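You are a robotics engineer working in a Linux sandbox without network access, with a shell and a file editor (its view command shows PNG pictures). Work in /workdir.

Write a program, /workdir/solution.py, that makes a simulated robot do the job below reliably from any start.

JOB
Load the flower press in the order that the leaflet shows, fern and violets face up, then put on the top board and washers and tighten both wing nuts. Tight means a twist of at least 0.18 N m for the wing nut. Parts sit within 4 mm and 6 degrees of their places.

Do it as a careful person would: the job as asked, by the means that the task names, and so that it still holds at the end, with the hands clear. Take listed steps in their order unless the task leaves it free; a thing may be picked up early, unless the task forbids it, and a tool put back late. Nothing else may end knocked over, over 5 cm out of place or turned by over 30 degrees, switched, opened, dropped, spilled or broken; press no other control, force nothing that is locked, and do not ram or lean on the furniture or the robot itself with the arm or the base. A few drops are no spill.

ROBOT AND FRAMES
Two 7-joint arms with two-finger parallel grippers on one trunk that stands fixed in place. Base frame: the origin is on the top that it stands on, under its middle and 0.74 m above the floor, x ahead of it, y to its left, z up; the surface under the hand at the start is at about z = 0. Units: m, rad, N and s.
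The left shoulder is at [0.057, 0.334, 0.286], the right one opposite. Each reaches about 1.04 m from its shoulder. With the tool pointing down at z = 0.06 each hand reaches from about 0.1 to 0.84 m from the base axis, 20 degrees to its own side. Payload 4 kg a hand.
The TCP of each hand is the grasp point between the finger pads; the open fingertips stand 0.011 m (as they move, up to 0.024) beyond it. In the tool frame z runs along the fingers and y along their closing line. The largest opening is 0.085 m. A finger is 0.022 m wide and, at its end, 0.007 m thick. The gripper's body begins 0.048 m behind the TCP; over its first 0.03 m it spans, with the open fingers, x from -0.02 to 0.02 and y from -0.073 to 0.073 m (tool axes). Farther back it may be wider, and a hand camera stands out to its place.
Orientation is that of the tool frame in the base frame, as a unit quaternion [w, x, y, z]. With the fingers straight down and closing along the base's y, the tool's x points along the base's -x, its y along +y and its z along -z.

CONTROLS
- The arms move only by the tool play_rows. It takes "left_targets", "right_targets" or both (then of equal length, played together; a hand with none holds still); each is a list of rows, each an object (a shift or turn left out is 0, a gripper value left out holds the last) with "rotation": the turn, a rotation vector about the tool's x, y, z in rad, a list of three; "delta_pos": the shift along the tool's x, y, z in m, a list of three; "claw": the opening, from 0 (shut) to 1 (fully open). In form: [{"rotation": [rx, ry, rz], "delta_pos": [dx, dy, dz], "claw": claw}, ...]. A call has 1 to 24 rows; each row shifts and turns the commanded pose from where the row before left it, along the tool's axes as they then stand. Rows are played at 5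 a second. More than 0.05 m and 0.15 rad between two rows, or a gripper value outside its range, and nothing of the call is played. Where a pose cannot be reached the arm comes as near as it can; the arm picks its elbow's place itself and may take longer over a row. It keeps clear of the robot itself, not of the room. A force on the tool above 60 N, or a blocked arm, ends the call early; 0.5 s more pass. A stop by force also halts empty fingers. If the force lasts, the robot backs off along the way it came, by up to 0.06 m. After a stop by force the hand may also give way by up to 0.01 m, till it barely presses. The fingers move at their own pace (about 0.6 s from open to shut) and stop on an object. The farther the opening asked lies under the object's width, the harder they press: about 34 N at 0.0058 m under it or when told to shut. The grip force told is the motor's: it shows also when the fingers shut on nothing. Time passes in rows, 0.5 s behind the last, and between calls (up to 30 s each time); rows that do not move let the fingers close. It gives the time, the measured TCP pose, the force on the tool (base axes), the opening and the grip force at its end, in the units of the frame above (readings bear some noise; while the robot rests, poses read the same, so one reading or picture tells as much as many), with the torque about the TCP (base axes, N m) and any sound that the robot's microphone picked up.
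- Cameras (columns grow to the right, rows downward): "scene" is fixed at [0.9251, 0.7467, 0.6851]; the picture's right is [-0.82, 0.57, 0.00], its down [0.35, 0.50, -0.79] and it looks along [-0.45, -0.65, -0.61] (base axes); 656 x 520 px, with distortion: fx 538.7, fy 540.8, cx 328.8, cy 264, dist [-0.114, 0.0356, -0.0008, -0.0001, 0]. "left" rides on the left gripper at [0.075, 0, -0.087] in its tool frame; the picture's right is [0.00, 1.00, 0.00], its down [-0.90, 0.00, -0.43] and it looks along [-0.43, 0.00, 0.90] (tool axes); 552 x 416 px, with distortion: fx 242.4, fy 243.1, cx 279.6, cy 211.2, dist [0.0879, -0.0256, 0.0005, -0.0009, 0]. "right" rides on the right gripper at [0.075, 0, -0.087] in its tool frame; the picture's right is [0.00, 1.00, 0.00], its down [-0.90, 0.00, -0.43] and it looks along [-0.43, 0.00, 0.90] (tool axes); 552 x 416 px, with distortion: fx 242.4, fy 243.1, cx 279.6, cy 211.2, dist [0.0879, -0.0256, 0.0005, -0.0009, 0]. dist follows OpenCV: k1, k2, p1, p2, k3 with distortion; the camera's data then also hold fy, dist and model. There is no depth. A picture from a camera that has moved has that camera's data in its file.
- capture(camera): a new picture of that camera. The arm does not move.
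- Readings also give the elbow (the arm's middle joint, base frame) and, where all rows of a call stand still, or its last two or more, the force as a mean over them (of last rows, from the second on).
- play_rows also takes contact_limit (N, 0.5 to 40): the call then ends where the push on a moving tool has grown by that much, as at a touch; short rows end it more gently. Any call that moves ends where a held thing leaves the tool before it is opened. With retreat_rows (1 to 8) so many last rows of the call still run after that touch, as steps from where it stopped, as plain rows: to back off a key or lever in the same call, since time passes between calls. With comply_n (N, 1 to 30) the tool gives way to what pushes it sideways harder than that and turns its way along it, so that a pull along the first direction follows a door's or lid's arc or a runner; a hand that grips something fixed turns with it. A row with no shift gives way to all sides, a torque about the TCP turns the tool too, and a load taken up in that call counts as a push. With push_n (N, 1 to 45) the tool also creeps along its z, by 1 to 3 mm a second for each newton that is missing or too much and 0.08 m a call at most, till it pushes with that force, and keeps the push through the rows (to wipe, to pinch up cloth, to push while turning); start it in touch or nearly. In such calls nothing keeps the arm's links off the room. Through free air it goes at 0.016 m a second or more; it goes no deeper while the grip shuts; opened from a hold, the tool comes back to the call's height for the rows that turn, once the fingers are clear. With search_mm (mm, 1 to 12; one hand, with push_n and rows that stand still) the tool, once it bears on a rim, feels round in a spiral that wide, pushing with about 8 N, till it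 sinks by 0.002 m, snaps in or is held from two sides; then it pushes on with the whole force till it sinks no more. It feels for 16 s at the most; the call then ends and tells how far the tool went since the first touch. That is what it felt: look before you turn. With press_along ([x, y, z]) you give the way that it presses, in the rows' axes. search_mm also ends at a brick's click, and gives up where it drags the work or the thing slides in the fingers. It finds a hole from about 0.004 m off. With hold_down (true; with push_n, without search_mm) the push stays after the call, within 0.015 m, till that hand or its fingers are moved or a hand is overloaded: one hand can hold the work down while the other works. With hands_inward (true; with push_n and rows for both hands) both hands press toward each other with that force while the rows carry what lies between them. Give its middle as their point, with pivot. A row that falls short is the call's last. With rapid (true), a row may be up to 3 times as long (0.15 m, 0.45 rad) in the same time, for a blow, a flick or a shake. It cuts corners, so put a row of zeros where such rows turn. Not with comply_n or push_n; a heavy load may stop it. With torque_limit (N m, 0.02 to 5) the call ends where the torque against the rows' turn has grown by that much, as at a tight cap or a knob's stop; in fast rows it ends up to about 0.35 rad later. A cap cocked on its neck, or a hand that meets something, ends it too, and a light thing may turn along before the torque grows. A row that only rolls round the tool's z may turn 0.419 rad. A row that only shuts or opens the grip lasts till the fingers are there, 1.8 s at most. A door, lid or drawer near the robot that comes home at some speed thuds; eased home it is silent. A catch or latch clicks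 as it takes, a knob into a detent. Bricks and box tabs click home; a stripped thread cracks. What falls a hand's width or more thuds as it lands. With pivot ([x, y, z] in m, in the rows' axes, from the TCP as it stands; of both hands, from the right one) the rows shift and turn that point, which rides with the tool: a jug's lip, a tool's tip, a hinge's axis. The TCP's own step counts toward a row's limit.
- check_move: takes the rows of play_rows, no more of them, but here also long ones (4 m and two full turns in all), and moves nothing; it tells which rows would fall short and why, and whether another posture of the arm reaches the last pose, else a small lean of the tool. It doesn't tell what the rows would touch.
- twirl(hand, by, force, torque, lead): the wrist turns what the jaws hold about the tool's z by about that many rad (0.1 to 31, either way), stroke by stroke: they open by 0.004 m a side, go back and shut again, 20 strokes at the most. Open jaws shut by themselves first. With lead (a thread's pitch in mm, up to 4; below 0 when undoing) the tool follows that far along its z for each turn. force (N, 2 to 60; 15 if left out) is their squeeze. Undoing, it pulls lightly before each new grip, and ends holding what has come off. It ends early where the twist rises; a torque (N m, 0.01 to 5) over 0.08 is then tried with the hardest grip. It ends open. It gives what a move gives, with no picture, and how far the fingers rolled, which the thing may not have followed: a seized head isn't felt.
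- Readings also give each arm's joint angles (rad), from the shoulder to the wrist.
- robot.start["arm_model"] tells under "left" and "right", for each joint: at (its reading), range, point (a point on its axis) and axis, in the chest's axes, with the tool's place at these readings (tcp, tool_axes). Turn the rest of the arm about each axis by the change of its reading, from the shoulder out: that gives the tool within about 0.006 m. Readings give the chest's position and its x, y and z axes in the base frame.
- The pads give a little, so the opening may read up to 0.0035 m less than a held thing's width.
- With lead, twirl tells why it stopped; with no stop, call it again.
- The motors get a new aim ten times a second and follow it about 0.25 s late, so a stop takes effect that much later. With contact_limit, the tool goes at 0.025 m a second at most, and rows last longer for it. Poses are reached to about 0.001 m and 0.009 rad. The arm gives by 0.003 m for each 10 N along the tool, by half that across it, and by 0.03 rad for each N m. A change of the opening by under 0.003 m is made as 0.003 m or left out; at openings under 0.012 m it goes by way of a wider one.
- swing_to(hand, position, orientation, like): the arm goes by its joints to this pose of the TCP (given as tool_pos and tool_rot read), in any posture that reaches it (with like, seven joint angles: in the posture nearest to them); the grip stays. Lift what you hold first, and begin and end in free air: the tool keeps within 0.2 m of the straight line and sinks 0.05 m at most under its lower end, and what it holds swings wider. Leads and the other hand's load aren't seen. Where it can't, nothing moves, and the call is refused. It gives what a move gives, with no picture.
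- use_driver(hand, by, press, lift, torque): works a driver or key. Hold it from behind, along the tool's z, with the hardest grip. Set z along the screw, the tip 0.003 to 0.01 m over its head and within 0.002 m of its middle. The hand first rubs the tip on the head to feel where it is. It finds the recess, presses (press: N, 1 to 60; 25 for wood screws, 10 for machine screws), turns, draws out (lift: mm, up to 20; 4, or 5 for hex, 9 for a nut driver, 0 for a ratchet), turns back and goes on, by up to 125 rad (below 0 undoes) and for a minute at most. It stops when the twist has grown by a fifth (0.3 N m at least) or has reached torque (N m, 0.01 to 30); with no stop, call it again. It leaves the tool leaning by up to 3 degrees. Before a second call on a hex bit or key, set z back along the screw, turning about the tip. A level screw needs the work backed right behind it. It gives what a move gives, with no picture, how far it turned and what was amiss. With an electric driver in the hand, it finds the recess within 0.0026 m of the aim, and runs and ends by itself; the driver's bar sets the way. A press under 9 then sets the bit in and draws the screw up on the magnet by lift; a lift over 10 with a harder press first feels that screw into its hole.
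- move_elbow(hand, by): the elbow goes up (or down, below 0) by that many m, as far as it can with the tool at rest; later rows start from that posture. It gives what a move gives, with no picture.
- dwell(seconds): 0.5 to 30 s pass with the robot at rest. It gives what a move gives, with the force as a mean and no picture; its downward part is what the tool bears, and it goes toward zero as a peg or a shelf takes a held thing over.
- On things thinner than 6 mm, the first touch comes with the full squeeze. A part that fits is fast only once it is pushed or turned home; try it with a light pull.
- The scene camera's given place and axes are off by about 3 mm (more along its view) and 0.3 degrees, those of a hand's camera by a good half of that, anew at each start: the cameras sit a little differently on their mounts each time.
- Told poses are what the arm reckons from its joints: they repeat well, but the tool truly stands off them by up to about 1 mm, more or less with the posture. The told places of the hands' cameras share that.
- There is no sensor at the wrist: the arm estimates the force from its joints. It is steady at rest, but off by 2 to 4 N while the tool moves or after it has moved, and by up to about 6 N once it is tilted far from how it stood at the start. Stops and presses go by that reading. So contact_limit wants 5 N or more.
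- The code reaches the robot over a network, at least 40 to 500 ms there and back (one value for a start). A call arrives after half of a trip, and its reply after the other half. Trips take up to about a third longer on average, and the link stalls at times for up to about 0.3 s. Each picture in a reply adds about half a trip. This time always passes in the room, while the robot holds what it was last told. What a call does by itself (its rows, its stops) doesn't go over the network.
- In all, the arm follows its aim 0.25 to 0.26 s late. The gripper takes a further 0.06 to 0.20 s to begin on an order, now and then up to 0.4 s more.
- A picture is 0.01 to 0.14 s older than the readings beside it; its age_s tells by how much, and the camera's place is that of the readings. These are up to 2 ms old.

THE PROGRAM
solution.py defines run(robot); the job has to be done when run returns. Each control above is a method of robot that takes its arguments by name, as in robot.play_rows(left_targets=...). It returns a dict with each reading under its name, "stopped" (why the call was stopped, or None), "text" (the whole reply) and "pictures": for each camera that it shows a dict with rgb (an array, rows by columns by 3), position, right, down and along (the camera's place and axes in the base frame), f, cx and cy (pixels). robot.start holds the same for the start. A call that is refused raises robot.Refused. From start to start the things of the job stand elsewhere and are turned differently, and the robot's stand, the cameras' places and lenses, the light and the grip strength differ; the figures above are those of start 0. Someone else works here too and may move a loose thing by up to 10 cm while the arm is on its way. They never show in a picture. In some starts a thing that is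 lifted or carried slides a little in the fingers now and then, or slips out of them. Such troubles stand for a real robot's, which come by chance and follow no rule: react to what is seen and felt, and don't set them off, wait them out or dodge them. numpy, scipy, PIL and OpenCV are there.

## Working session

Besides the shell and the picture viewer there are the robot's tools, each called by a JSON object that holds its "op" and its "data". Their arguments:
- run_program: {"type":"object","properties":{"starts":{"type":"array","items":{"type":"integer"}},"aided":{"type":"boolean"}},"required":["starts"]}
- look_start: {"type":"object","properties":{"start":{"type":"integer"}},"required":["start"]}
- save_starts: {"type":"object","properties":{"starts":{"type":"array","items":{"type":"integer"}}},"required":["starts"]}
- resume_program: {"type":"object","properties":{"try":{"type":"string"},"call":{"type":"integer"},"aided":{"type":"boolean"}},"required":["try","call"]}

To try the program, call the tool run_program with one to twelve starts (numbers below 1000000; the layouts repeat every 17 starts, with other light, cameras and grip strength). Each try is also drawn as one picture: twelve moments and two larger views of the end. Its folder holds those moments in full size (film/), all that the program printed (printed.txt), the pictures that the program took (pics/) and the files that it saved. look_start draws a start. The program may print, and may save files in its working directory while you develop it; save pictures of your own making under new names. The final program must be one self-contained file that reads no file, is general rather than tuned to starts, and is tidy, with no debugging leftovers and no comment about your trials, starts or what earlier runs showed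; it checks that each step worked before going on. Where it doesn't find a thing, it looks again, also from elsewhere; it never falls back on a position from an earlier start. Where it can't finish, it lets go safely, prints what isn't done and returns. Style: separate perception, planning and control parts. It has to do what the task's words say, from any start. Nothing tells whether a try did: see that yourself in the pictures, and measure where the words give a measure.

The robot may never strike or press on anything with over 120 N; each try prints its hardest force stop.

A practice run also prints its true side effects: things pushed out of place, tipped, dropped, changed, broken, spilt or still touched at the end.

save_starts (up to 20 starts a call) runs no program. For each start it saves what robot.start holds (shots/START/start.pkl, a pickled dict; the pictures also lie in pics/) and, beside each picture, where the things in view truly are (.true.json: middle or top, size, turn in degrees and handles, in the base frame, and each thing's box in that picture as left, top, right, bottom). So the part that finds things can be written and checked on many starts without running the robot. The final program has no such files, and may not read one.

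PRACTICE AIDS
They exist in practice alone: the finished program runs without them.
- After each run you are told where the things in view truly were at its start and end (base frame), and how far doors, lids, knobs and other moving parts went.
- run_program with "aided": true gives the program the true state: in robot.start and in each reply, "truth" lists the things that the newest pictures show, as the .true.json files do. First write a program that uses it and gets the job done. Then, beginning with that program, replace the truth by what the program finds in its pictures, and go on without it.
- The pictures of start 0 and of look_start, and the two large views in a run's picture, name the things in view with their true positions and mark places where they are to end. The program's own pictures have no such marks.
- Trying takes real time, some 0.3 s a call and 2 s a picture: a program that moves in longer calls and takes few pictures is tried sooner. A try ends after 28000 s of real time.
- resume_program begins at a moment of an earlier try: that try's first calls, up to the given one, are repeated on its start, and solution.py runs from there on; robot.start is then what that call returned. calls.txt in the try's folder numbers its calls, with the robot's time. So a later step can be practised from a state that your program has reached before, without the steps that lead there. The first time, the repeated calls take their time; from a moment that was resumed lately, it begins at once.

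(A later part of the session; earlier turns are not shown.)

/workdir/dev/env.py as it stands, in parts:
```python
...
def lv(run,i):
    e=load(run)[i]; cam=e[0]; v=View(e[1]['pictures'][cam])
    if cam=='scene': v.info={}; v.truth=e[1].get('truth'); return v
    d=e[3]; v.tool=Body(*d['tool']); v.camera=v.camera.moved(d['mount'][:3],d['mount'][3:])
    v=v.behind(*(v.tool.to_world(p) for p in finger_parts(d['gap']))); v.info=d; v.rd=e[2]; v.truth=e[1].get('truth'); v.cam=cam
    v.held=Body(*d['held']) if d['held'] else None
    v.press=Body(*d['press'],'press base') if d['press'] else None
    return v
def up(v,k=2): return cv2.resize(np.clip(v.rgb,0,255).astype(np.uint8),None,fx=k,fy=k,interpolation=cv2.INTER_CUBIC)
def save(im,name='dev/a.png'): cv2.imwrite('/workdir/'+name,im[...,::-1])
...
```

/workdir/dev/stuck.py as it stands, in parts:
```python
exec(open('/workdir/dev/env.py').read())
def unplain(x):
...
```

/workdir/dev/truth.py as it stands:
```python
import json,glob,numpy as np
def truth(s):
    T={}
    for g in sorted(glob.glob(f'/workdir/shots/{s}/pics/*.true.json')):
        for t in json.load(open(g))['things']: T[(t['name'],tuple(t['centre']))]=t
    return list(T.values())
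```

```bash
cd /workdir && cat src/20_planning.py
```

```text
# ======================================================================================
# Planning: what the arms can reach, what they would touch, and the way between two poses
# ======================================================================================

UPPER_ARM, FOREARM, HAND_LENGTH = 0.421, 0.3145, 0.3095
REACH_RANGE = (0.262, 0.726)        # shoulder to wrist
WRIST_BEND_RANGE = (0.25, 1.95)
LEAST_BENDS = np.array([0.07, 0.18])    # with shoulder or wrist any straighter, the joints may flip over
ROW_SHIFT, ROW_TURN = 0.045, 0.14
TRAVEL_HEIGHT = 0.115
HIGH_TRAVEL = 0.36
STANDING = 0.7                      # a steeper layer is better pushed over than grasped


def shoulder(side):
    return np.array([0.058, 0.333 * side, 0.286])


def hand_spheres(gap):
    """Spheres (x, y, z, radius) round the hand in tool axes; the first four are the fingers."""
    tip = fingertip_depth(gap)
    spheres = [(0, s * (gap / 2 + 0.003), tip - back, 0.012) for s in (1, -1) for back in (0.010, 0.030)]
    for s in (1, -1):
        spheres += [(0, s * (gap / 2 + 0.012), -0.035, 0.021), (0, s * (0.036 + 0.2 * gap), -0.062, 0.022),
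                    (-0.039, s * 0.012, -0.096, 0.021), (0.060, s * 0.027, -0.153, 0.024)]
    spheres += [(0.080, 0, -0.099, 0.021), (0, 0, -0.100, 0.041), (0, 0, -0.135, 0.041)]
    spheres += [(0, 0, -back, 0.047) for back in (0.18, 0.22, 0.265, HAND_LENGTH)]
    return np.array(spheres)


def reference_posture(side, poses):
    """Elbow, wrist, reach, wrist bend and hand roll for these poses, with the elbow straight up."""
    axes = tool_axes(poses)
    along = axes[:, :, 2]
    wrist = poses[:, :3] - HAND_LENGTH * along
    reach = np.linalg.norm(wrist - shoulder(side), axis=1)
    out = unit(wrist - shoulder(side))
    span = np.clip(reach, 0.11, UPPER_ARM + FOREARM - 1e-4)
    ahead = (UPPER_ARM ** 2 - FOREARM ** 2 + span ** 2) / (2 * span)
    above = np.sqrt(np.maximum(UPPER_ARM ** 2 - ahead ** 2, 0))
    elbow = shoulder(side) + out * ahead[:, None] + unit(UP - out * out[:, 2:]) * above[:, None]
    forearm = unit(wrist - elbow)
    bend = np.arccos(np.clip(np.sum(forearm * along, axis=1), -1, 1))
    hinge = unit(np.cross(forearm, along))
    roll = side * np.arctan2(-np.sum(np.cross(hinge, axes[:, :, 1]) * along, axis=1),
                             np.sum(hinge * axes[:, :, 1], axis=1))
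    return elbow, wrist, reach, bend, roll


def upper_arm_lean(side, poses):
    """How far the upper arm leans out toward the hand. Where it would lean back, the elbow swings aside instead."""
    elbow, wrist = (points[:, :2] - shoulder(side)[:2] for points in reference_posture(side, np.atleast_2d(poses))[:2])
    return np.sum(elbow * unit(wrist), axis=1) / UPPER_ARM


def reach_strain(side, pose):
    """A cost that grows where the arm is nearly stretched out or folded up."""
    reach = reference_posture(side, pose[None])[2][0]
    return 400 * max(0.0, reach - 0.66, 0.32 - reach) + 2000 * max(0.0, reach - 0.712)


class Kinematics:
    """Predicts an arm's joint angles: they follow the tool by the smallest change that does it."""

    def __init__(self, model, chest):
        self.at, self.limits = np.array(model["at"]), np.transpose(model["range"])
        self.points, self.hinges = np.add(chest, model["point"]), unit(np.array(model["axis"]))
        axes = Rotation.from_matrix(np.transpose(model["tool_axes"])).as_matrix()
        self.tool = Body(np.add(chest, model["tcp"]), axes)

    def forward(self, joints):
        """The tool's frame, a point on each joint's axis, and these axes."""
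        link, points, hinges = Body(np.zeros(3), np.eye(3)), [], []
        for point, hinge, angle in zip(self.points, self.hinges, joints - self.at):
            points.append(link.to_world(point))
            hinges.append(link.axes @ hinge)
            axes = link.axes @ turn(angle * hinge)
            link = Body(points[-1] - axes @ point, axes)
        return self.tool.carried_by(link), np.array(points), np.array(hinges)

    def solve(self, joints, goal):
        """The joint angles near these that put the tool at goal, and the elbow's place; None if there are none."""
        for _ in range(8):
            tool, points, hinges = self.forward(joints)
            error = np.concatenate([goal.position - tool.position, cv2.Rodrigues(goal.axes @ tool.axes.T)[0].ravel()])
            if np.abs(error).max() < 0.002:
                return joints, points[3]
            jacobian = np.vstack([np.cross(hinges, tool.position - points).T, hinges.T])
            for _ in range(2):
                step = jacobian.T @ np.linalg.solve(jacobian @ jacobian.T + 2e-5 * np.eye(6), error)
                jacobian = jacobian * ((joints + step > self.limits[0]) & (joints + step < self.limits[1]))
            joints = np.clip(joints + step * min(1.0, 0.25 / np.abs(step).max()), *self.limits)
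        return None

    def follow(self, joints, poses):
        """The joint angles after these poses and the elbow's place at each; None if the arm would not get along."""
        least, elbows = np.where(joints[[1, 5]] > 0, np.minimum(LEAST_BENDS, joints[[1, 5]] - 0.02), -np.inf), []
        for position, axes in zip(poses[:, :3], tool_axes(poses)):
            solution = self.solve(joints, Body(position, axes))
            if solution is None or (solution[0][[1, 5]] < least).any():
                return None
            joints = solution[0]
            elbows.append(solution[1])
        return joints, np.array(elbows)


def capsule_distance(points, a, b, radius):
    share = np.clip((points - a) @ (b - a) / max((b - a) @ (b - a), 1e-12), 0, 1)
    return np.linalg.norm(points - a - share[..., None] * (b - a), axis=-1) - radius


def box_distance(points, body, half_size):
    excess = np.abs(body.to_local(points)) - half_size
    return np.linalg.norm(np.maximum(excess, 0), axis=-1) + np.minimum(excess.max(axis=-1), 0)


def leaflet_distance(points, leaflet):
    """Distance to the wedge that the leaning leaflet and its foot take up."""
    on_sheet = leaflet.to_local(points)
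    back = -(points - leaflet.position) @ unit(leaflet.axes[:, 2] * [1, 1, 0])
    across = np.abs(on_sheet[..., 0]) - LEAFLET_WIDTH / 2
    profile = np.maximum.reduce([on_sheet[..., 2], on_sheet[..., 1] - LEAFLET_LENGTH, -back, back - 0.195,
                                 points[..., 2] - LEAFLET_LENGTH * np.cos(LEAFLET_LEAN)])
    return np.hypot(np.maximum(across, 0), np.maximum(profile, 0)) + np.minimum(np.maximum(across, profile), 0)


@dataclass
class Layout:
    """What is known of the table, as far as the hands have to keep clear of it."""
    press: Body = None
    leaflet: Body = None
    racks: list = field(default_factory=list)
    layers: list = field(default_factory=list)      # those that still lie about
    stack: list = field(default_factory=list)       # the kinds of those on the press
    fitted: list = field(default_factory=list)      # (kind, end) of the brass parts on the studs
    pegs: list = field(default_factory=list)        # the tops of the washers' pegs
    floor: float = 0.0                              # the hands stay above this height

    @property
    def stack_top(self):
        return BASE_SIZE[2] + sum(LAYER_SIZE[kind][2] - SETTLING for kind in self.stack)

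    @property
    def top_of_press(self):
        if not self.stack:
            return self.press
        return Body.level(*self.press.position[:2], self.stack_top, self.press.yaw, self.stack[-1])

    def seat(self, kind, underside, end=None, turned=0.0):
        """The pose of a layer over both studs, or of a brass part over the one at that end."""
        if kind in LAYER_SIZE:
            return Body.level(*self.press.position[:2], underside + LAYER_SIZE[kind][2], self.press.yaw + turned, kind)
        return Body.level(*studs_of(self.press)[end][:2], underside, self.press.yaw + turned, kind)

    def free_ends(self, kind):
        return [end for end in (0, 1) if (kind, end) not in self.fitted]

    def note_if_seated(self, thing):
        """Notes a thing that has been found in its place on the press. Returns whether it is there."""
        if thing.kind in LAYER_SIZE:
            offsets = thing.seen_from(self.seat(thing.kind, self.stack_top))
            seated = np.abs(offsets.position).max() < 0.005 and abs(offsets.axes[0, 0]) > np.cos(0.06)
            self.stack += [thing.kind] * int(seated)
            return seated
        ends = [end for end in (0, 1) if thing.tilt < 0.3 and apart(thing, self.seat(thing.kind, 0.0, end)) < 0.005]
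        self.fitted += [(thing.kind, end) for end in ends]
        return bool(ends)

    def space_of(self, kind, end):
        """The corners of the space that a washer or a wing nut takes up on a stud, however it is turned."""
        foot = ring(WASHER_RADIUS + 0.001, self.stack_top - STUD_TOP + WASHER_THICKNESS / 2)
        wings = [ring(NUT_SPAN / 2 + 0.001, height - FREE_RUN) for height in (NUT_HEIGHT, 0.005)]
        return studs_of(self.press)[end] + np.vstack([foot, *wings * (kind == "wing nut")])

    def fitted_spaces(self):
        return [self.space_of(kind, end) for kind, end in self.fitted]

    def overhang(self, point):
        """How far a point lies outside the part of the table that the racks and the press mark out."""
        corners = np.vstack([corners_of(box) for box in (*self.racks, self.press)])[:, :2].astype(np.float32)
        return -cv2.pointPolygonTest(cv2.convexHull(corners), tuple(point[:2]), True)

    def settled(self, part, eye):
        """A brass part as seen from eye, put level if it nearly is, and moved along the ray onto what bears it."""
        flat = part.kind == "washer" and not np.ptp(self.ground_height(part.position + ring(WASHER_RADIUS, 0)))
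        level = part.tilt < (0.6 if flat else 0.15)
        part = Body(part.position, turn_z(part.yaw) if level else part.axes, part.kind, part.score)
        corners = corners_of(part)
        gaps = [(corners[:, 2] - self.ground_height(corners)).min()]
        gaps += [part.position[2] - PEG_COLLAR] * (part.kind == "washer")
        gap, ray = min(gaps, key=abs), middle_of(part) - eye
        part.position = part.position - ray * gap / ray[2] * (abs(gap) < 0.0035)
        return part

    def resting_poses(self, thing, inset=0.003):
        """How a flat thing at this place would rest on what lies under it, tipped towards either end."""
        place, points = Body.level(*thing.position[:2], 0.0, thing.yaw), footprint(thing.kind, inset)
        planes = np.column_stack([points[:, :2], np.ones(len(points))])
        ground, ends = self.ground_height(place.to_world(points)), np.ptp(points[:, 0]) * np.array([-0.06, 0.06])
        lowest = [linprog([end, 0, 1], -planes, -ground, bounds=(None, None)).x for end in ends]
        return [Body(place.position + (height - points[0, 2]) * UP,
                     place.axes @ turn(np.arctan([across, -along, 0])), thing.kind) for along, across, height in lowest]

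    def press_bears(self, layer):
        """Those points of a layer that lean on the press while a long edge stands beside it."""
        points = layer.to_world(footprint(layer.kind))
        leans = abs(layer.axes[2, 1]) > 0.2 and points[:, 2].min() < RAIL_TOP
        return points[leans & (box_distance(points, self.press, np.array(BASE_SIZE) / 2) < 0.004)]

    def is_propped(self, layer):
        return layer.tilt > STANDING or len(self.press_bears(layer)) > 0

    def ground_height(self, points, but=None):
        """The height of what lies under these points, but for one layer."""
        boxes = [(rack, RACK_SIZE) for rack in self.racks] + [(self.press, BASE_SIZE)]
        boxes += [(rack.moved([rail, 0, RAIL_TOP - RACK_SIZE[2]], np.zeros(3)), (RAIL_WIDTH, RACK_SIZE[1]))
                  for rack in self.racks for rail in RAILS]
        boxes += [(layer, LAYER_SIZE[layer.kind]) for layer in self.layers if layer is not but]
        boxes += [(self.top_of_press, BOX_SIZE[self.top_of_press.kind])]
        boxes += [(Body(top, np.eye(3)), (0.011, 0.011)) for top in [*self.pegs, *studs_of(self.press)]]
        boxes += [(Body.level(*space.mean(axis=0)[:2], space[:, 2].max(), 0), np.ptp(space, axis=0))
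                  for space in self.fitted_spaces()]
        height = np.zeros(points.shape[:-1])
        for box, size in boxes:
            over = (np.abs(box.to_local(points)[..., :2]) < np.array(size[:2]) / 2 + 0.0008).all(axis=-1)
            height = np.maximum(height, over * box.position[2])
        return height


@dataclass
class Planner:
    """Plans for one arm, with the other arm standing still."""
    side: int
    kinematics: Kinematics
    layout: Layout
    other_arm: list = field(default_factory=list)   # capsules (end, end, radius)
    gap: float = MAX_GAP
    load: Body = None                               # a carried layer, in tool axes

    def clearance(self, poses, at_work=False, elbows=None):
        """For each pose, the room that is left beyond the safety margins; negative is too near.

        At work, the fingers are meant to be among the things on the table and are not checked.
        """
        poses = np.atleast_2d(poses)
        spheres = hand_spheres(self.gap)
        if self.load:
            along = np.linspace(-1, 1, 4) * (LAYER_SIZE[self.load.kind][0] / 2 - 0.018)
            spheres = np.vstack([[(*self.load.to_world([x, 0, 0.003]), 0.032) for x in along], spheres])
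        fingers = 8 if self.load else 4
        hand = poses[:, None, :3] + np.einsum("nij,kj->nki", tool_axes(poses), spheres[:, :3])
        elbow, wrist = reference_posture(self.side, poses)[:2]
        elbow, root = elbow if elbows is None else elbows, shoulder(self.side)
        links = [wrist + share * (elbow - wrist) for share in (0.2, 0.4, 0.6, 0.8, 1.0)]
        links += [elbow + share * (root - elbow) for share in (0.25, 0.5)]
        points = np.concatenate([hand, np.stack(links, axis=1)], axis=1)
        radii = np.concatenate([spheres[:, 3], np.full(len(links), 0.047)])

        room = np.full(points.shape[:2], np.inf)
        fixed = [(np.array([-0.01, 0, 0.0]), np.array([-0.01, 0, 0.06]), 0.058),
                 (np.array([-0.01, 0, 0.0]), np.array([-0.10, 0, 0.9]), 0.03)]
        for a, b, radius in fixed + self.other_arm:
            room = np.minimum(room, capsule_distance(points, a, b, radius) - 0.012)
        own = np.minimum(capsule_distance(hand, root * [1, 1, 0], root, 0.048),
                         [capsule_distance(h, root, e, 0.047) for h, e in zip(hand, elbow)])
        room[:, :len(spheres)] = np.minimum(room[:, :len(spheres)], own - 0.012)
        if self.layout.leaflet is not None:
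            room = np.minimum(room, leaflet_distance(points, self.layout.leaflet) - 0.014)
        low = self.low_things(points) - 0.004
        low[:, :fingers if at_work else fingers - 4] = np.inf
        return (np.minimum(room, low) - radii).min(axis=1)

    def low_things(self, points):
        layout = self.layout
        distance = points[..., 2] - layout.floor
        for rack in layout.racks:
            distance = np.minimum(distance, box_distance(points, rack, [RACK_SIZE[0] / 2, RACK_SIZE[1] / 2, 0.008]))
        for layer in layout.layers:
            half = np.array(LAYER_SIZE[layer.kind]) * [0.5, 0.5, 0]
            distance = np.minimum(distance, box_distance(points, layer, half))
        if layout.press is not None:
            for half in ([0.098, 0.038, 0.002], [0.098, 0.028, layout.stack_top - BASE_SIZE[2] + 0.004]):
                distance = np.minimum(distance, box_distance(points, layout.press, half))
            for stud in studs_of(layout.press):
                distance = np.minimum(distance, capsule_distance(points, stud - 0.02 * UP, stud, 0.012))
        return distance

    def in_reach(self, poses):
        _, _, reach, bend, _ = reference_posture(self.side, np.atleast_2d(poses))
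        return ((reach > REACH_RANGE[0]) & (reach < REACH_RANGE[1]) & (upper_arm_lean(self.side, poses) > 0.1)
                & (bend > WRIST_BEND_RANGE[0]) & (bend < WRIST_BEND_RANGE[1]))

    def allows(self, poses, at_work=False):
        """Whether the arm can take all these poses."""
        return bool(self.in_reach(poses).all() and self.clearance(poses, at_work).min() > 0)

    def effort(self, start, roll, goals):
        """About how many rows it takes from start, where the hand's roll is roll, through these goals.

        The roll runs from 0 to a full turn, which is the last joint's range.
        """
        rolls = reference_posture(self.side, np.array(goals))[4] % (2 * np.pi)
        legs = np.diff([start, *goals], axis=0)
        swings = np.hypot(np.diff(rolls, prepend=roll), legs[:, 4])
        cramped = max(0.0, np.abs(rolls - np.pi).max() - 2.5)
        return np.maximum(np.linalg.norm(legs[:, :3], axis=1) / ROW_SHIFT, swings / ROW_TURN).sum() + 25 * cramped

    def passage(self, waypoints, joints, slack, at_work=False):
        """The joint angles at the end of these waypoints, or None if the way is not free."""
        poses = path_poses(waypoints, 0.025, 0.15)
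        if self.clearance(poses, at_work).min() < slack:
            return None
        followed = self.kinematics.follow(joints, poses)
        return followed[0] if followed and self.clearance(poses, at_work, followed[1]).min() > slack - 0.006 else None

    def detours(self, start, end):
        """Lists of waypoints that may lead from start to end. A pitch that the two share is kept."""
        ways = [[]] + [[raised(pose, max(0.0, height - pose[2])) for pose in (start, end)]
                       for height in (TRAVEL_HEIGHT, 0.2, HIGH_TRAVEL)]
        level, pitch = max(start[2], end[2], TRAVEL_HEIGHT), end[4] * (abs(start[4] - end[4]) < 0.04)
        for place in itertools.product((0.3, 0.42, 0.55), (-0.36, -0.18, 0.0, 0.18, 0.36), (level, HIGH_TRAVEL)):
            early, late = (np.array([*place, pose[3], pitch, 0]) for pose in (start, end))
            if self.in_reach(early)[0]:
                ways += [[(early + late) / 2], [early], [late], [early, late],
                         [raised(start, place[2] - start[2]), (early + late) / 2, raised(end, place[2] - end[2])]]
        way_out, way_in = self.step_out(start), self.step_out(end)
        return ways + [way_out + way + way_in for way in ways if way_out or way_in]

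    def step_out(self, pose):
        """For a cramped pose, a list with the roomiest pose near it; else an empty one."""
        around = [backed(pose, 0.08)] + [shifted(pose, shift) for up in (0.0, 0.05) for shift in ring(0.06, up, 8)]
        room = np.where(self.in_reach(around), self.clearance(around), -np.inf)
        return [around[room.argmax()]] * int(self.clearance(pose)[0] < min(0.02, room.max()))

    def routes(self, start, joints, goal, tries=12):
        """Yields free ways from start to goal, the quickest first, each with the joint angles at its end."""
        def is_free(way):
            poses = path_poses(way, 0.04, 0.3)
            return upper_arm_lean(self.side, poses).min() > least_lean and self.clearance(poses).min() > slack

        slack = min(0.0, self.clearance([start, goal]).min() - 0.001)
        least_lean = min(0.06, upper_arm_lean(self.side, [start, goal]).min() - 0.01)
        bearings = [np.arctan2(*(pose[:3] - shoulder(self.side))[1::-1]) for pose in (start, goal)]
        options = []
        for winding in (-1, 0, 1):
            end = np.array([*goal[:3], start[3] + wrap(goal[3] - start[3]) + 2 * np.pi * winding, *goal[4:]])
            last_joint = abs(joints[6] - self.side * (end[3] - start[3] - wrap(bearings[1] - bearings[0])))
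            if last_joint < np.pi + 1.6:
                ways = sorted(([start, *way, end] for way in self.detours(start, end)), key=path_cost)
                free = itertools.islice(filter(is_free, ways), tries)
                options.append(zip(itertools.repeat(25 * max(0.0, last_joint - 2.5)), free))
        for _, way in heapq.merge(*options, key=lambda option: option[0] + path_cost(option[1])):
            end_joints = self.passage(way, joints, slack)
            if end_joints is not None:
                yield way[1:], end_joints

    def can_work(self, start, joints, work):
        """Whether the arm gets from start straight through these poses among the things on the table."""
        waypoints = list(itertools.accumulate(work, near_to, initial=start))
        slack = min(0.0, self.clearance(waypoints, at_work=True).min()) - 0.004
        return self.passage(waypoints, joints, slack, at_work=True) is not None

    def approaches(self, start, joints, free, work):
        """Yields ways to the first of the free poses from which the arm can go on to the others and do the work."""
        for way, end_joints in itertools.islice(self.routes(start, joints, free[0]), 4):
            if (next(self.approaches(way[-1], end_joints, free[1:], work), None) if free[1:]
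                    else self.can_work(way[-1], end_joints, work)):
                yield way


def footprint(kind, inset=0.003):
    """Points on the underside of a layer or a washer, a little in from its rim."""
    if kind == "washer":
        return ring(WASHER_RADIUS - inset, 0)
    length, width, thickness = LAYER_SIZE[kind]
    return np.array([(x * (length / 2 - inset), y * (width / 2 - inset), -thickness)
                     for x in np.linspace(-1, 1, 25) for y in np.linspace(-1, 1, 6)])


def studs_of(press):
    """The tops of both studs; the press's own point is the middle of its base's top."""
    return press.to_world([[s * STUD_OFFSET, 0, STUD_TOP - BASE_SIZE[2]] for s in (-1, 1)])


def leg_rows(a, b, shift=ROW_SHIFT, swing=ROW_TURN):
    tilting = np.abs(b[4:] - a[4:]).sum()
    return max(np.linalg.norm(b[:3] - a[:3]) / shift, np.hypot(b[3] - a[3], tilting) / swing)


def path_rows(waypoints):
    return sum(leg_rows(a, b) for a, b in zip(waypoints, waypoints[1:]))


def path_cost(waypoints):
    return path_rows(waypoints) + 2 * len(waypoints)


def path_poses(waypoints, shift=ROW_SHIFT, swing=ROW_TURN):
    """The waypoints with evenly spaced poses between them."""
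    poses = [waypoints[0][None]]
    for a, b in zip(waypoints, waypoints[1:]):
        steps = int(np.ceil(leg_rows(a, b, shift, swing) - 1e-6))
        poses.append(np.linspace(a, b, steps + 1)[1:])
    return np.vstack(poses)


def viewpoint(target, distance, yaw, pitch):
    """The tool pose at which the hand's camera looks at target from that distance."""
    pose = np.array([0, 0, 0, yaw, pitch, 0.0])
    return shifted(pose, target - tool_axes(pose) @ (CAMERA_OFFSET + distance * CAMERA_AXIS))
```

```bash
cd /workdir && cat dev/stuck.py && cat > /tmp/a.py <<'E'
exec(open('/workdir/dev/env.py').read())
ims=[]
for i in (93,94,121,123,125,130,131,132):
    v=lv('044_start1702',i); im=up(v,1); cv2.putText(im,str(i),(5,20),0,0.7,(255,0,0),2); ims.append(im)
save(np.vstack([np.hstack(ims[:3]),np.hstack(ims[3:6]),np.hstack(ims[6:8]+[ims[0]*0])]))
E
python3 /tmp/a.py
```

```text
exec(open('/workdir/dev/env.py').read())
def unplain(x):
    if isinstance(x,tuple): return Body(np.array(x[1]),np.array(x[2]),x[3],x[4]) if x[0]=='B' else np.array(x[1])
    if isinstance(x,list): return [unplain(i) for i in x]
    return x
def setup(run,i,s):
    L=Layout(); S=pickle.load(open(f'/workdir/runs/{run}/states.pkl','rb')); S=S[max(S)]
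    for k,v in S['layout'].items(): setattr(L,k,unplain(v))
    rd=dict(pickle.load(open(f'/workdir/shots/{s}/start.pkl','rb'))); rd.update(load(run)[i][2])
    arms=[Arm(None,n,rd,L) for n in SIDES]; arms[0].other,arms[1].other=arms[::-1]; return L,arms
if __name__=='__main__':
  for run,i,s in (('036_start5',235,5),('036_start16',35,16)):
    L,(a,b)=setup(run,i,s); bearing=a.side*PARK_BEARING
    place=(shoulder(a.side)+PARK_DISTANCE*heading(bearing))*[1,1,0]+HIGH_TRAVEL*UP
    pl=a.planner(); print(run,a.command,a.joints,'room',pl.clearance(a.command)*1000,pl.clearance(a.command,False,np.array([a.reading('elbow')]))*1000,'right',b.command)
    for roll in (np.clip(a.roll,2.0,2*np.pi-2),np.pi,a.roll):
        goal=np.array([*place,bearing+a.side*roll,0,0]); print(' ',roll,pl.clearance(goal)*1000,[np.array(w)[:,:4].round(2).tolist() for w,j in itertools.islice(pl.routes(a.command,a.joints,goal),1)])
    _L.clear()
```

View /workdir/dev/a.png

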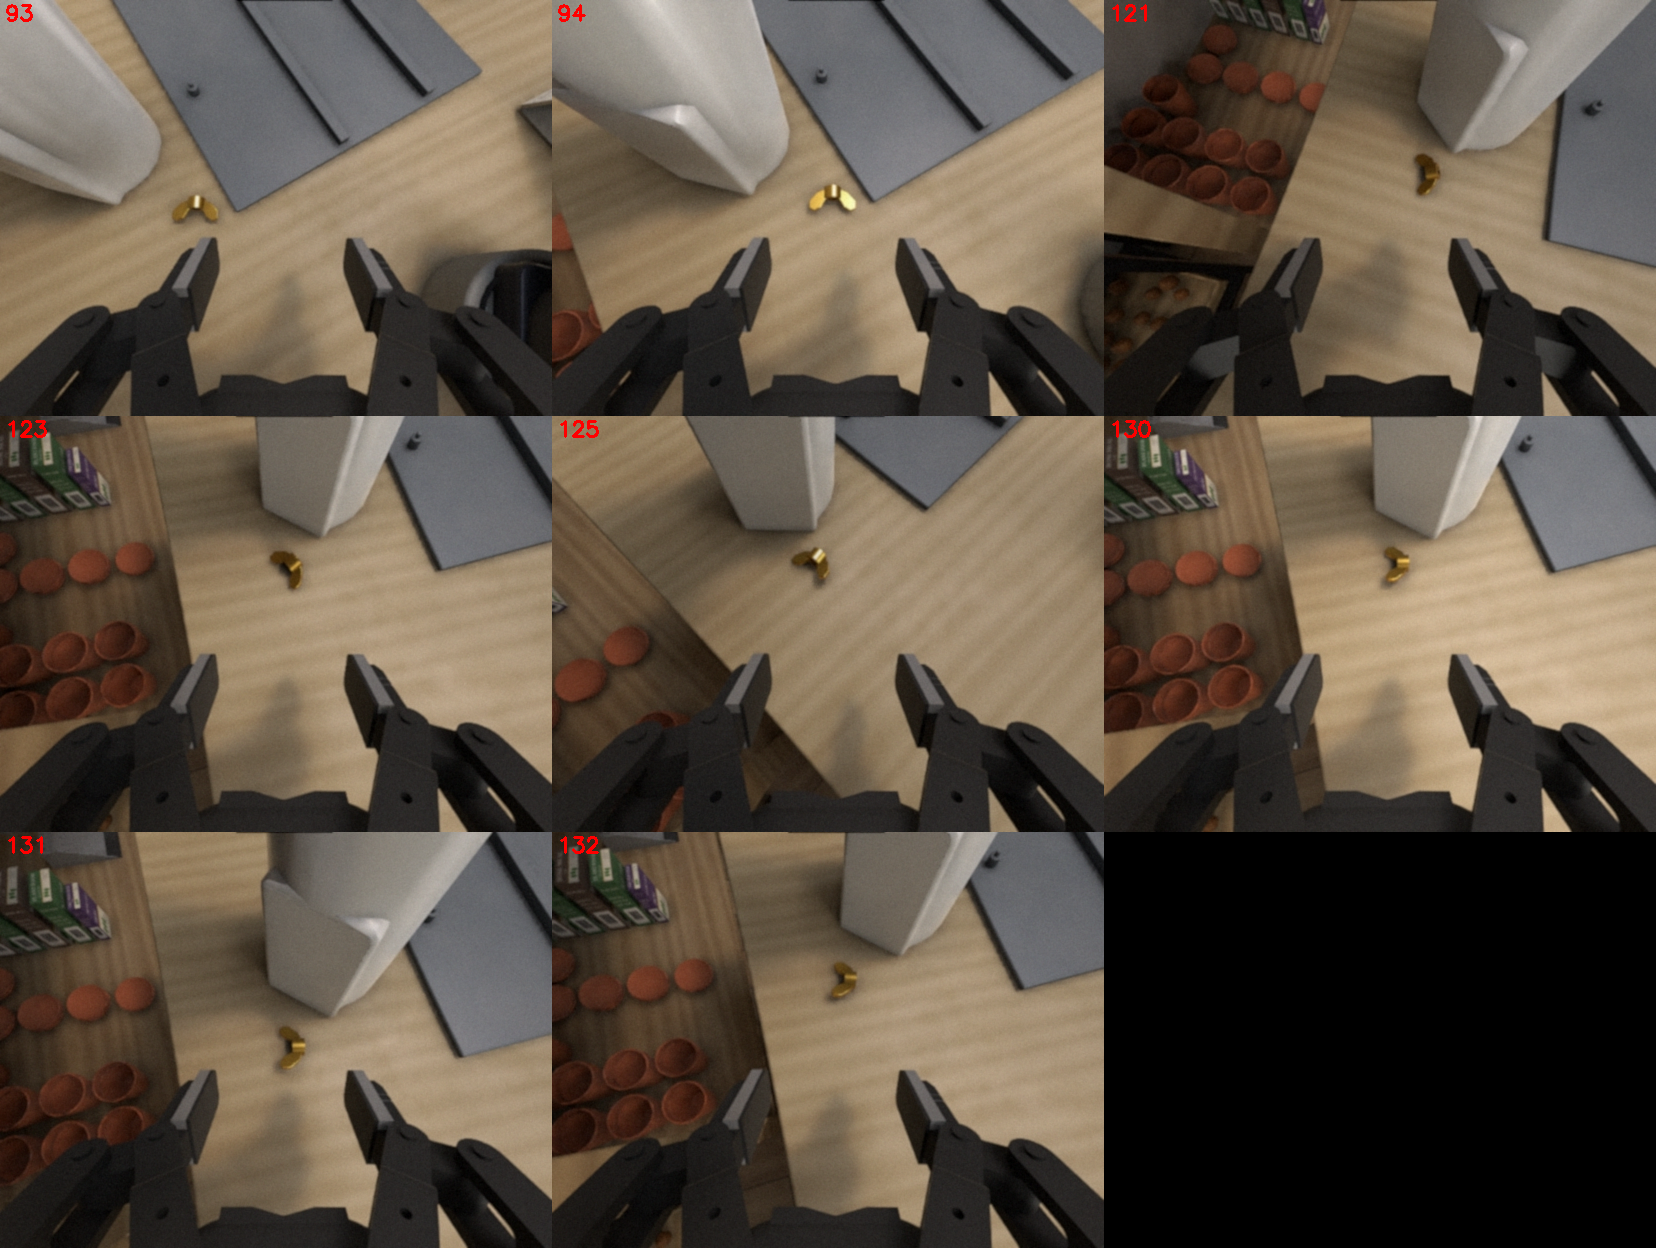

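```bash
cd /workdir && cat src/40_scout.py
```

```text
# ======================================================================================
# The job: looking for things
# ======================================================================================

STRAYING = 0.11                         # how far beyond the racks a lost thing is looked for
SURVEY_SPOTS = [np.array([x, y, 0.0]) for x in (0.45, 0.2, 0.7) for y in (0.0, 0.32, -0.32)]


class Scout:
    """Moves the cameras to find things, and keeps the layout up to date."""

    def __init__(self, robot, arms, layout):
        self.robot, self.arms, self.layout = robot, arms, layout
        self.brass = []                 # washers and nuts that still lie about

    def view_of(self, target, distance):
        options = [Option(arm, [viewpoint(target, distance, yaw, pitch)], cost=20 * abs(pitch - 0.3))
                   for arm in self.arms for yaw in ALL_YAWS[::2] for pitch in (0.44, 0.2, -0.1)]
        return begin(ranked(options)).arm.look()

    def overviews(self, near=SURVEY_SPOTS[0]):
        """Yields pictures of the table: the scene camera's, then the hands' from one place after another."""
        for arm in self.arms:
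            arm.park()
        yield View(self.robot.capture(camera="scene")["pictures"]["scene"])
        near = near * [1, 1, 0]
        others = [spot for spot in SURVEY_SPOTS if np.linalg.norm(spot - near) > 0.1]
        for spot in [near, *sorted(others, key=lambda spot: np.linalg.norm(spot - near))]:
            with suppress(NoWay):
                yield self.view_of(spot, 0.40 + 0.5 * self.layout.floor)

    def survey(self):
        """Finds the leaflet, the racks, the press and the layers. Returns the layers' order."""
        layout, order = self.layout, None
        kinds = [kind for kind, count in LAYER_COUNT.items() for _ in range(count)]
        for view in self.overviews():
            if order is None:
                leaflet = find_leaflet(view)
                if leaflet.score > 0.65:
                    layout.leaflet, layout.floor = leaflet, 0.0
                    reading, doubt = read_leaflet(view, leaflet, kinds)
                    order = reading if doubt < 3.5 else None
            self.note_boxes(view)
            if order and layout.press and len(layout.racks) == 2:
                return order
        raise Trouble("the leaflet, the press or a rack is not to be seen")

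    def survey_again(self):
        """Looks whether the leaflet or a rack has been moved."""
        layout, view = self.layout, next(self.overviews())
        leaflet = find_leaflet(view)
        if leaflet.score > 0.65 and apart(leaflet, layout.leaflet) > 0.015:
            layout.leaflet = leaflet
        for rack, known in itertools.product(find_racks(view, layout.leaflet), layout.racks):
            if 0.015 < apart(rack, known) < 0.14:
                known.position, known.axes = rack.position, turn_z(same_way_round(rack.yaw, known.yaw))

    def note_boxes(self, view):
        layout = self.layout
        for rack in find_racks(view, layout.leaflet):
            if all(apart(rack, known) > 0.2 for known in layout.racks):
                layout.racks.append(rack)
        if layout.press is None:
            for press in find_boxes(view, layout.leaflet, "press base", BASE_SIZE[2], 3):
                if press.score > 0.68 and not self.rack_under(press):
                    layout.press = fit_box([view], press)
                    break
        for kind, count in LAYER_COUNT.items():
            for layer in find_boxes(view, layout.leaflet, kind, RAIL_TOP + LAYER_SIZE[kind][2], count + 2):
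                known = [other for other in layout.layers if other.kind == kind]
                if (layer.score > 0.5 and self.rack_under(layer) and len(known) < count
                        and all(apart(layer, other) > 0.04 for other in layout.layers)):
                    layer = fit_box([view], layer)
                    layout.layers += [layer] if layer.score > 0.4 else []
        for rack in layout.racks:
            if sum(rack.to_local(layer.position)[0] for layer in layout.layers if self.rack_under(layer) is rack) < 0:
                rack.axes = rack.axes @ turn_z(np.pi)

    def rack_under(self, thing):
        return next((rack for rack in self.layout.racks
                     if (np.abs(rack.to_local(thing.position)[:2]) < np.array(RACK_SIZE[:2]) / 2).all()), None)

    def calibrate(self, arm):
        """Learns how a hand's camera sits, by looking at the press from two opposite sides."""
        for _ in range(3):
            press = self.layout.press
            lookouts = [press_lookout(press, press.yaw + turned) for turned in (0, np.pi)] + cross_lookouts(press)[:2]
            option = begin(ranked([Option(arm, [a, b], cost=30 * np.cos(a[3] - b[3]))
                                   for a, b in itertools.permutations(lookouts, 2)]))
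            views = [arm.look()]
            arm.travel(option.free[1])
            views.append(arm.look())
            spread = LYING + [0, 0, 0.005, 0, 0, 0]
            found = [recognise_box([view], self.layout.leaflet, press, spread) for view in views]
            if all(found) and apart(*found) < 0.012:
                guess = Body.level(*found[1].position[:2], BASE_SIZE[2], found[1].yaw, press.kind)
                arm.mount = fit_mount(views, guess)
                self.layout.press = fit_box(views, guess)
                return
            self.search_press()
        raise Trouble("the press base is not to be seen from close by")

    def search_press(self):
        layout = self.layout
        for view in self.overviews(layout.press.position):
            found = find_boxes(view, layout.leaflet, "press base", BASE_SIZE[2], 3, map(material_of, layout.stack))
            found = [press for press in found if press.score > 0.55 and apart(press, layout.press) < 0.15]
            if found:
                yaw = same_way_round(found[0].yaw, layout.press.yaw)
                layout.press = Body.level(*found[0].position, yaw, "press base")
                return
        raise Trouble("the press is not to be seen")

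    def measure_press(self, view):
        """Updates the press's place from a view from above. Returns whether the view was good for that."""
        layout, before = self.layout, self.layout.press
        closed = "top board" in layout.stack

        def fitted(guess):
            layout.press = Body.level(*guess.position, same_way_round(guess.yaw, before.yaw), before.kind)
            covered = ([layout.space_of("wing nut", end) for end in (0, 1)] if closed
                       else [corners_of(layout.top_of_press)] * bool(layout.stack))
            guess = Body(layout.press.position, layout.press.axes, "closed press" if closed else before.kind)
            press = fit_box([view.behind(*covered)], guess, LYING + [0, 0, 0.0005, 0, 0, 0], 0.006)
            layout.press = Body.level(*press.position[:2], BASE_SIZE[2], press.yaw, before.kind, press.score)
            return press.score > (0.45 if apart(press, before) < 0.002 else 0.6)

        if fitted(before):
            return apart(layout.press, before) < 0.004 or fitted(layout.press)
        nearby = find_boxes(view, layout.leaflet, before.kind, BASE_SIZE[2], 2, map(material_of, layout.stack))
        if not any(apart(guess, before) < 0.14 and fitted(guess) for guess in nearby):
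            layout.press = before
        return False

    def view_press(self):
        press = self.layout.press
        return begin(ranked([Option(arm, [press_lookout(press, press.yaw + turned)], gap=0.07)
                             for arm in self.arms for turned in (0, np.pi)])).arm.look()

    def locate_press(self):
        """Measures the press with an empty hand's camera. Returns the last view."""
        for _ in range(4):
            before, view = self.layout.press, self.view_press()
            if self.measure_press(view):
                return view
            if self.layout.press is before:
                self.search_press()
        raise Trouble("the press is not to be seen from close by")

    def note_stacked(self, view, kind):
        """Adds a layer of this kind to the stack if the view shows it lying flat on top. Returns whether it does."""
        layout, press = self.layout, self.layout.press
        layout.stack.append(kind)
        check = has_its_colour if kind == "top board" else lies_at
        if self.measure_press(view) and check(view, layout.top_of_press):
            return True
        layout.stack.pop()
        layout.press = press
        return False

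    def pinpoint_stud(self, view, end, has_washer):
        """Corrects the closed press's place by a close view of one stud, or of the washer on it."""
        layout = self.layout
        guess = stud = layout.seat("stud", STUD_TOP, end)
        if has_washer:
            guess = layout.seat("washer", layout.stack_top, end)
            patch = Patch(view.behind(corners_of(stud)), middle_of(guess))
        else:
            patch = Patch(view, middle_of(stud), steel_evidence)
        found = refine_brass([patch], guess, np.array([0.001, 0.001, 0, 0, 0, 0]))
        if found.score > 0.4 and apart(found, guess) < 0.0025:
            layout.press.position = layout.press.position + found.position - guess.position
        return found

    def search_layer(self, kind, near):
        """Yields places where a layer of this kind may lie, other than the known ones."""
        layout = self.layout
        tried = [layer for layer in layout.layers if layer.kind == kind]
        for view in self.overviews(near):
            found = [box for top in (0.01, 0.045) for box in find_boxes(view, layout.leaflet, kind, top, 5)]
            for layer in sorted(found, key=lambda layer: -layer.score):
                offsets = [np.cross(other.position - view.eye, unit(layer.position - view.eye)) for other in tried]
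                if (layer.score > 0.45 and layout.overhang(layer.position) < STRAYING
                        and all(np.linalg.norm(offset) > 0.02 for offset in offsets)):
                    tried.append(layer)
                    yield layer

    def examine_layer(self, guess):
        """Measures a layer that may lie anyhow, from two places. Its tilt is better told by what it rests on."""
        options = []
        for yaw in guess.yaw + ALL_YAWS[::3]:
            middle, aside = viewpoint(guess.position + 0.05 * heading(yaw), 0.28, yaw, 0.2), heading(yaw + np.pi / 2)
            options += [Option(arm, [shifted(middle, side * aside) for side in (0.05, -0.05)], gap=MAX_GAP)
                        for arm in self.arms]
        option = begin(ranked(options))
        views = [option.arm.look()]
        option.arm.travel(option.free[1])
        views.append(option.arm.look())
        layer = find_fallen(views, self.layout.leaflet, guess)
        if layer is None:
            raise NotThere(f"no {guess.kind} lies where one was expected")
        for rack in self.layout.racks:
            self.measure_rack(rack, views, 0.5)
        ends = np.outer([0.5, -0.5], [LAYER_SIZE[layer.kind][0], 0, 0])
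        poses = [pose for inset in (0.003, 0.011) for pose in self.layout.resting_poses(layer, inset)
                 if np.abs(pose.to_world(ends) - layer.to_world(ends)).max() < 0.005]
        fits = [fit_box(views, pose, reach=0.006) for pose in poses if layer.seen_from(pose).tilt < 0.22]
        return max(fits, key=lambda fit: fit.score, default=layer)

    def brass_spots(self, view, height=0.012):
        """Leads to the loose brass parts that a view shows on the table, on the racks and on the top board."""
        layout, board = self.layout, self.layout.top_of_press
        grounds = ("table", "rack", *LAYER_SIZE)
        view = view.behind(*layout.fitted_spaces())
        spots = [spot for spot in find_brass(view.behind(corners_of(board)), layout.leaflet, height, grounds)
                 if layout.overhang(spot.position) < STRAYING * (spot.score > 0.65) + 0.01]
        if view.tool:
            spots += [spot for spot in find_brass(view, layout.leaflet, layout.stack_top + 0.005, (*grounds, "wood"))
                      if box_distance(spot.position, board, [0.1, 0.032, 0.02]) < 0]
        return spots

    def note_brass(self, view, dismissed=()):
        """Adds what this view shows to the leads, but for places that are known or have been looked at."""
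        self.brass += [spot for spot in self.brass_spots(view)
                       if spot.score > 0.4 and all(apart(spot, known) > 0.02 for known in [*self.brass, *dismissed])]

    def measure_rack(self, rack, views, least_score):
        found = fit_box(views, rack, reach=0.018)
        if found.score > least_score:
            rack.position, rack.axes = found.position, found.axes

    def survey_racks(self):
        """Measures the emptied racks from close by and notes the brass parts on and round them."""
        for rack in self.layout.racks:
            with suppress(NoWay):
                view = self.view_of(rack.to_world([-0.05, 0, 0]), 0.36)
                self.measure_rack(rack, [view], 0.4)
                self.note_brass(view)

    def search_brass(self, kind, near):
        """Yields places where a washer or a wing nut may lie: those on the press first, then the likeliest."""
        def rank(spot):
            on_press = spot.position[2] > BASE_SIZE[2]
            return (spot.kind != kind) - 2 * on_press - spot.score + np.linalg.norm(spot.position - near)

        tried = []
        for view in itertools.chain([None], self.overviews(near)):
            if view:
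                self.note_brass(view, tried)
            for spot in sorted(self.brass, key=rank):
                if spot in self.brass and spot not in tried and (spot.kind == kind or isinstance(spot, Lead)):
                    tried.append(spot)
                    yield spot
```

```bash
cd /workdir && for s in 1701 1703 1704 1705 1706 1707 1709 1710 1711; do echo == $s; grep -nE "!!|SOUND|work_free|sweep|tug|drag " runs/044_start$s/trace.txt | grep -v "!! lift" | cut -c1-210; done
```

```text
== 1701
40: 102.2 w  186 !! load_layer False fern blotter Trouble the fern blotter slipped out of the right hand
51: 133.7 w  241 sweep right [472.  -20.2  75.1][89.9  0.   0. ] [411.2 -20.1  75.1][89.9  0.   0. ] -> None 
52: 133.7 w  241 work_free <fern blotter [432.6 -20.1  42. ] y89.9 t57.5 r-0 s0.49> -> None 
61: 154.8 w  281 tug right [449.3 -90.7  69.7][89.9  0.   0. ] [484.3 -90.7  69.7][89.9  0.   0. ] -> None [484.8 -90.8 129.9][-269.8   -0.1    0.2]
66: 158.3 w  289 work_free <fern blotter [390.5 -20.   11.9] y89.9 t24.4 r0 s0.94> -> None 
102: 227.8 w  427 !! load_layer False cover blotter Trouble the cover blotter slipped out of the right hand
114: 260.8 w  480 tug right [485.5 -90.4  69.7][101.5   0.    0. ] [519.9 -84.1  69.7][101.5   0.    0. ] -> None [520.3 -84.2 129.7][-258.6   -0.1    0.1]
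119: 265.0 w  489 work_free <cover blotter [438.8 -18.1  24.4] y142.3 t20.8 r-14 s0.67> -> None 
128: 287.7 w  530 tug right [519.8 -83.9  69.7][113.6   0.    0. ] [551.4 -69.   69.7][113.6   0.    0. ] -> None [551.2 -69.6 129.7][-246.3    0.1   -0.1]
133: 291.8 w  539 work_free <cover blotter [451.7 -25.6  21.9] y157.2 t18.6 r-13 s0.90> -> None 
142: 313.0 w  574 tug right [551.9 -69.3  69.7][440.9   0.    0. ] [580.5 -49.1  69.7][440.9   0.    0. ] -> None [580.  -48.7 130.1][-278.9    0.1    0.3]
147: 317.6 w  583 work_free <cover blotter [454.2 -31.7  18.3] y158.0 t14.5 r-8 s1.00> -> None 
156: 342.8 w  625 tug right [581.2 -49.   69.7][453.1   0.    0. ] [603.9 -22.4  69.7][453.1   0.    0. ] -> None [603.5 -22.2 130.5][-266.9    0.2    0.3]
161: 347.0 w  632 work_free <cover blotter [453.5 -40.4  12.4] y152.8 t16.5 r-4 s1.00> -> None 
174: 376.9 w  685 !! begin  Trouble the cover blotter slipped out of the right hand
175: 376.9 w  685 !! load_layer True cover blotter Trouble the cover blotter slipped out of the right hand
247: 523.7 w  957 !! begin  Trouble the cover blotter slipped out of the left hand
248: 523.7 w  957 !! load_layer False cover blotter Trouble the cover blotter slipped out of the left hand
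== 1703
193: 339.1 w  672 !! put_on_stud False washer Trouble the washer is not on its stud
280: 480.7 w  974 !! lower left [448.4 -90.9  81.3][-74.5   6.2  -0.1] Trouble the wing nut slipped out of the left hand
281: 480.7 w  974 !! put_on_stud False wing nut Trouble the wing nut slipped out of the left hand
== 1704
242: 385.5 w  866 !! begin  Trouble the wing nut slipped out of the right hand
243: 385.5 w  866 !! hand_over right Trouble the wing nut slipped out of the right hand
244: 385.5 w  866 !! put_on_stud False wing nut Trouble the wing nut slipped out of the right hand
367: 626.2 w 1997 !! begin  NoWay no arm can get there
368: 626.2 w 1997 !! tighten False 1 NoWay no arm can get there
380: 653.3 w 2033 !! begin  NoWay no arm can get there
381: 653.3 w 2033 !! tighten True 1 NoWay no arm can get there
== 1705
153: 280.0 w  551 !! load_layer False top board Trouble the top board slipped out of the left hand
257: 432.8 w  878 !! begin  NoWay no arm can get there
== 1706
383: 742.2 w 2303 !! begin  NoWay no arm can get there
384: 742.2 w 2303 !! tighten False 1 NoWay no arm can get there
== 1707
255: 519.6 w 1037 !! close_on left Grasp([730.  370.1  26.2][-218.9    4.1    0. ] feel=False c0) <wing nut [725.7 362.6   7.4] y141.3 t92.2 r-4 s0.93> BadGrip the fingers did not shut on it squarely
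257: 519.6 w 1037 !! put_on_stud False wing nut BadGrip the fingers did not shut on it squarely
268: 556.9 w 1088 sweep left [788.  307.2  22.1][ 50.  -17.2   0. ] [717.5 366.4  22.1][ 50.  -17.2   0. ] -> None 
269: 556.9 w 1088 work_free <wing nut [785.  298.8   7. ] y129.0 t84.2 r19 s0.90> -> None 
275: 577.6 w 1118 sweep left [747.5 345.7  19.7][70.  0.  0.] [693.9 365.2  19.7][70.  0.  0.] -> None 
276: 577.6 w 1118 work_free <wing nut [745.  339.6   6.9] y123.9 t82.8 r19 s0.90> -> None 
== 1709
267: 490.5 w 1021 sweep left [391.1 485.4  25.7][170.   0.   0.] [398.4 526.7  25.7][170.   0.   0.] -> None 
268: 490.5 w 1021 work_free <wing nut [391.7 488.7   6.1] y-10.1 t83.2 r2 s0.93> -> None 
278: 522.7 w 1070 sweep left [386.3 501.   22.1][250.  -17.2   0. ] [346.9 515.3  22.1][250.  -17.2   0. ] -> None 
279: 522.7 w 1070 work_free <wing nut [392.5 507.8   7. ] y-9.2 t88.1 r17 s0.84> -> None 
381: 754.4 w 2356 !! steady_press 1 NoWay the right arm finds no free way
382: 754.4 w 2356 !! tighten False 1 NoWay the right arm finds no free way
== 1710
133: 251.2 w  500 !! begin  Trouble the vent card slipped out of the left hand
134: 251.2 w  500 !! load_layer False vent card Trouble the vent card slipped out of the left hand
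140: 266.8 w  525 !! examine_layer <vent card [ 480. -310.   10.] y45.0 t0.0 r0 s0.47> NotThere no vent card lies where one was expected
150: 295.4 w  583 tug right [394.6 -29.5  69.7][90.  0.  0.] [424.3 -10.9  69.7][90.  0.  0.] -> None [424.5 -12.  130.2][-270.3   -0.     0.2]
153: 297.5 w  587 work_free <vent card [350.7 -47.7  16.4] y121.9 t17.7 r0 s0.76> -> None 
160: 322.2 w  635 drag right [342.2 -53.7  35.9][95.1  0.   0. ] [338.3  -9.9  35.9][95.1  0.   0. ] -> None [338.2  -9.7  88.7][-264.8    0.2    0.1]
161: 322.2 w  635 work_free <vent card [348.5 -49.3   6.7] y125.1 t15.0 r-0 s0.92> -> None 
== 1711
243: 455.6 w  930 !! close_on left Grasp([717.  375.4  26.2][85.1  5.6  0. ] feel=False c0) <wing nut [708.4 374.3   7.4] y85.3 t92.2 r-6 s0.91> BadGrip the fingers did not shut on it squarely
245: 455.6 w  930 !! put_on_stud False wing nut BadGrip the fingers did not shut on it squarely
305: 567.1 w 1118 !! measure_brass right <wing nut [710.6 -41.2   3.5] y0.0 t0.0 r0 s0.65> [688.3 -41.2  88.1][180.   20.1   0. ] NotThere no brass part lies where one was expected
310: 574.4 w 1128 !! measure_brass right <wing nut [517.   47.8  44.7] y0.0 t0.0 r0 s0.58> [517.   47.8 133.2][210.   0.   0.] NotThere no brass part lies where one was expected
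327: 642.6 w 1216 sweep left [739.7 441.6  19.7][130.   0.   0.] [696.  404.9  19.7][130.   0.   0.] -> None 
328: 642.6 w 1216 work_free <wing nut [737.  450.2   3.2] y-130.8 t86.1 r19 s0.88> -> None 
```

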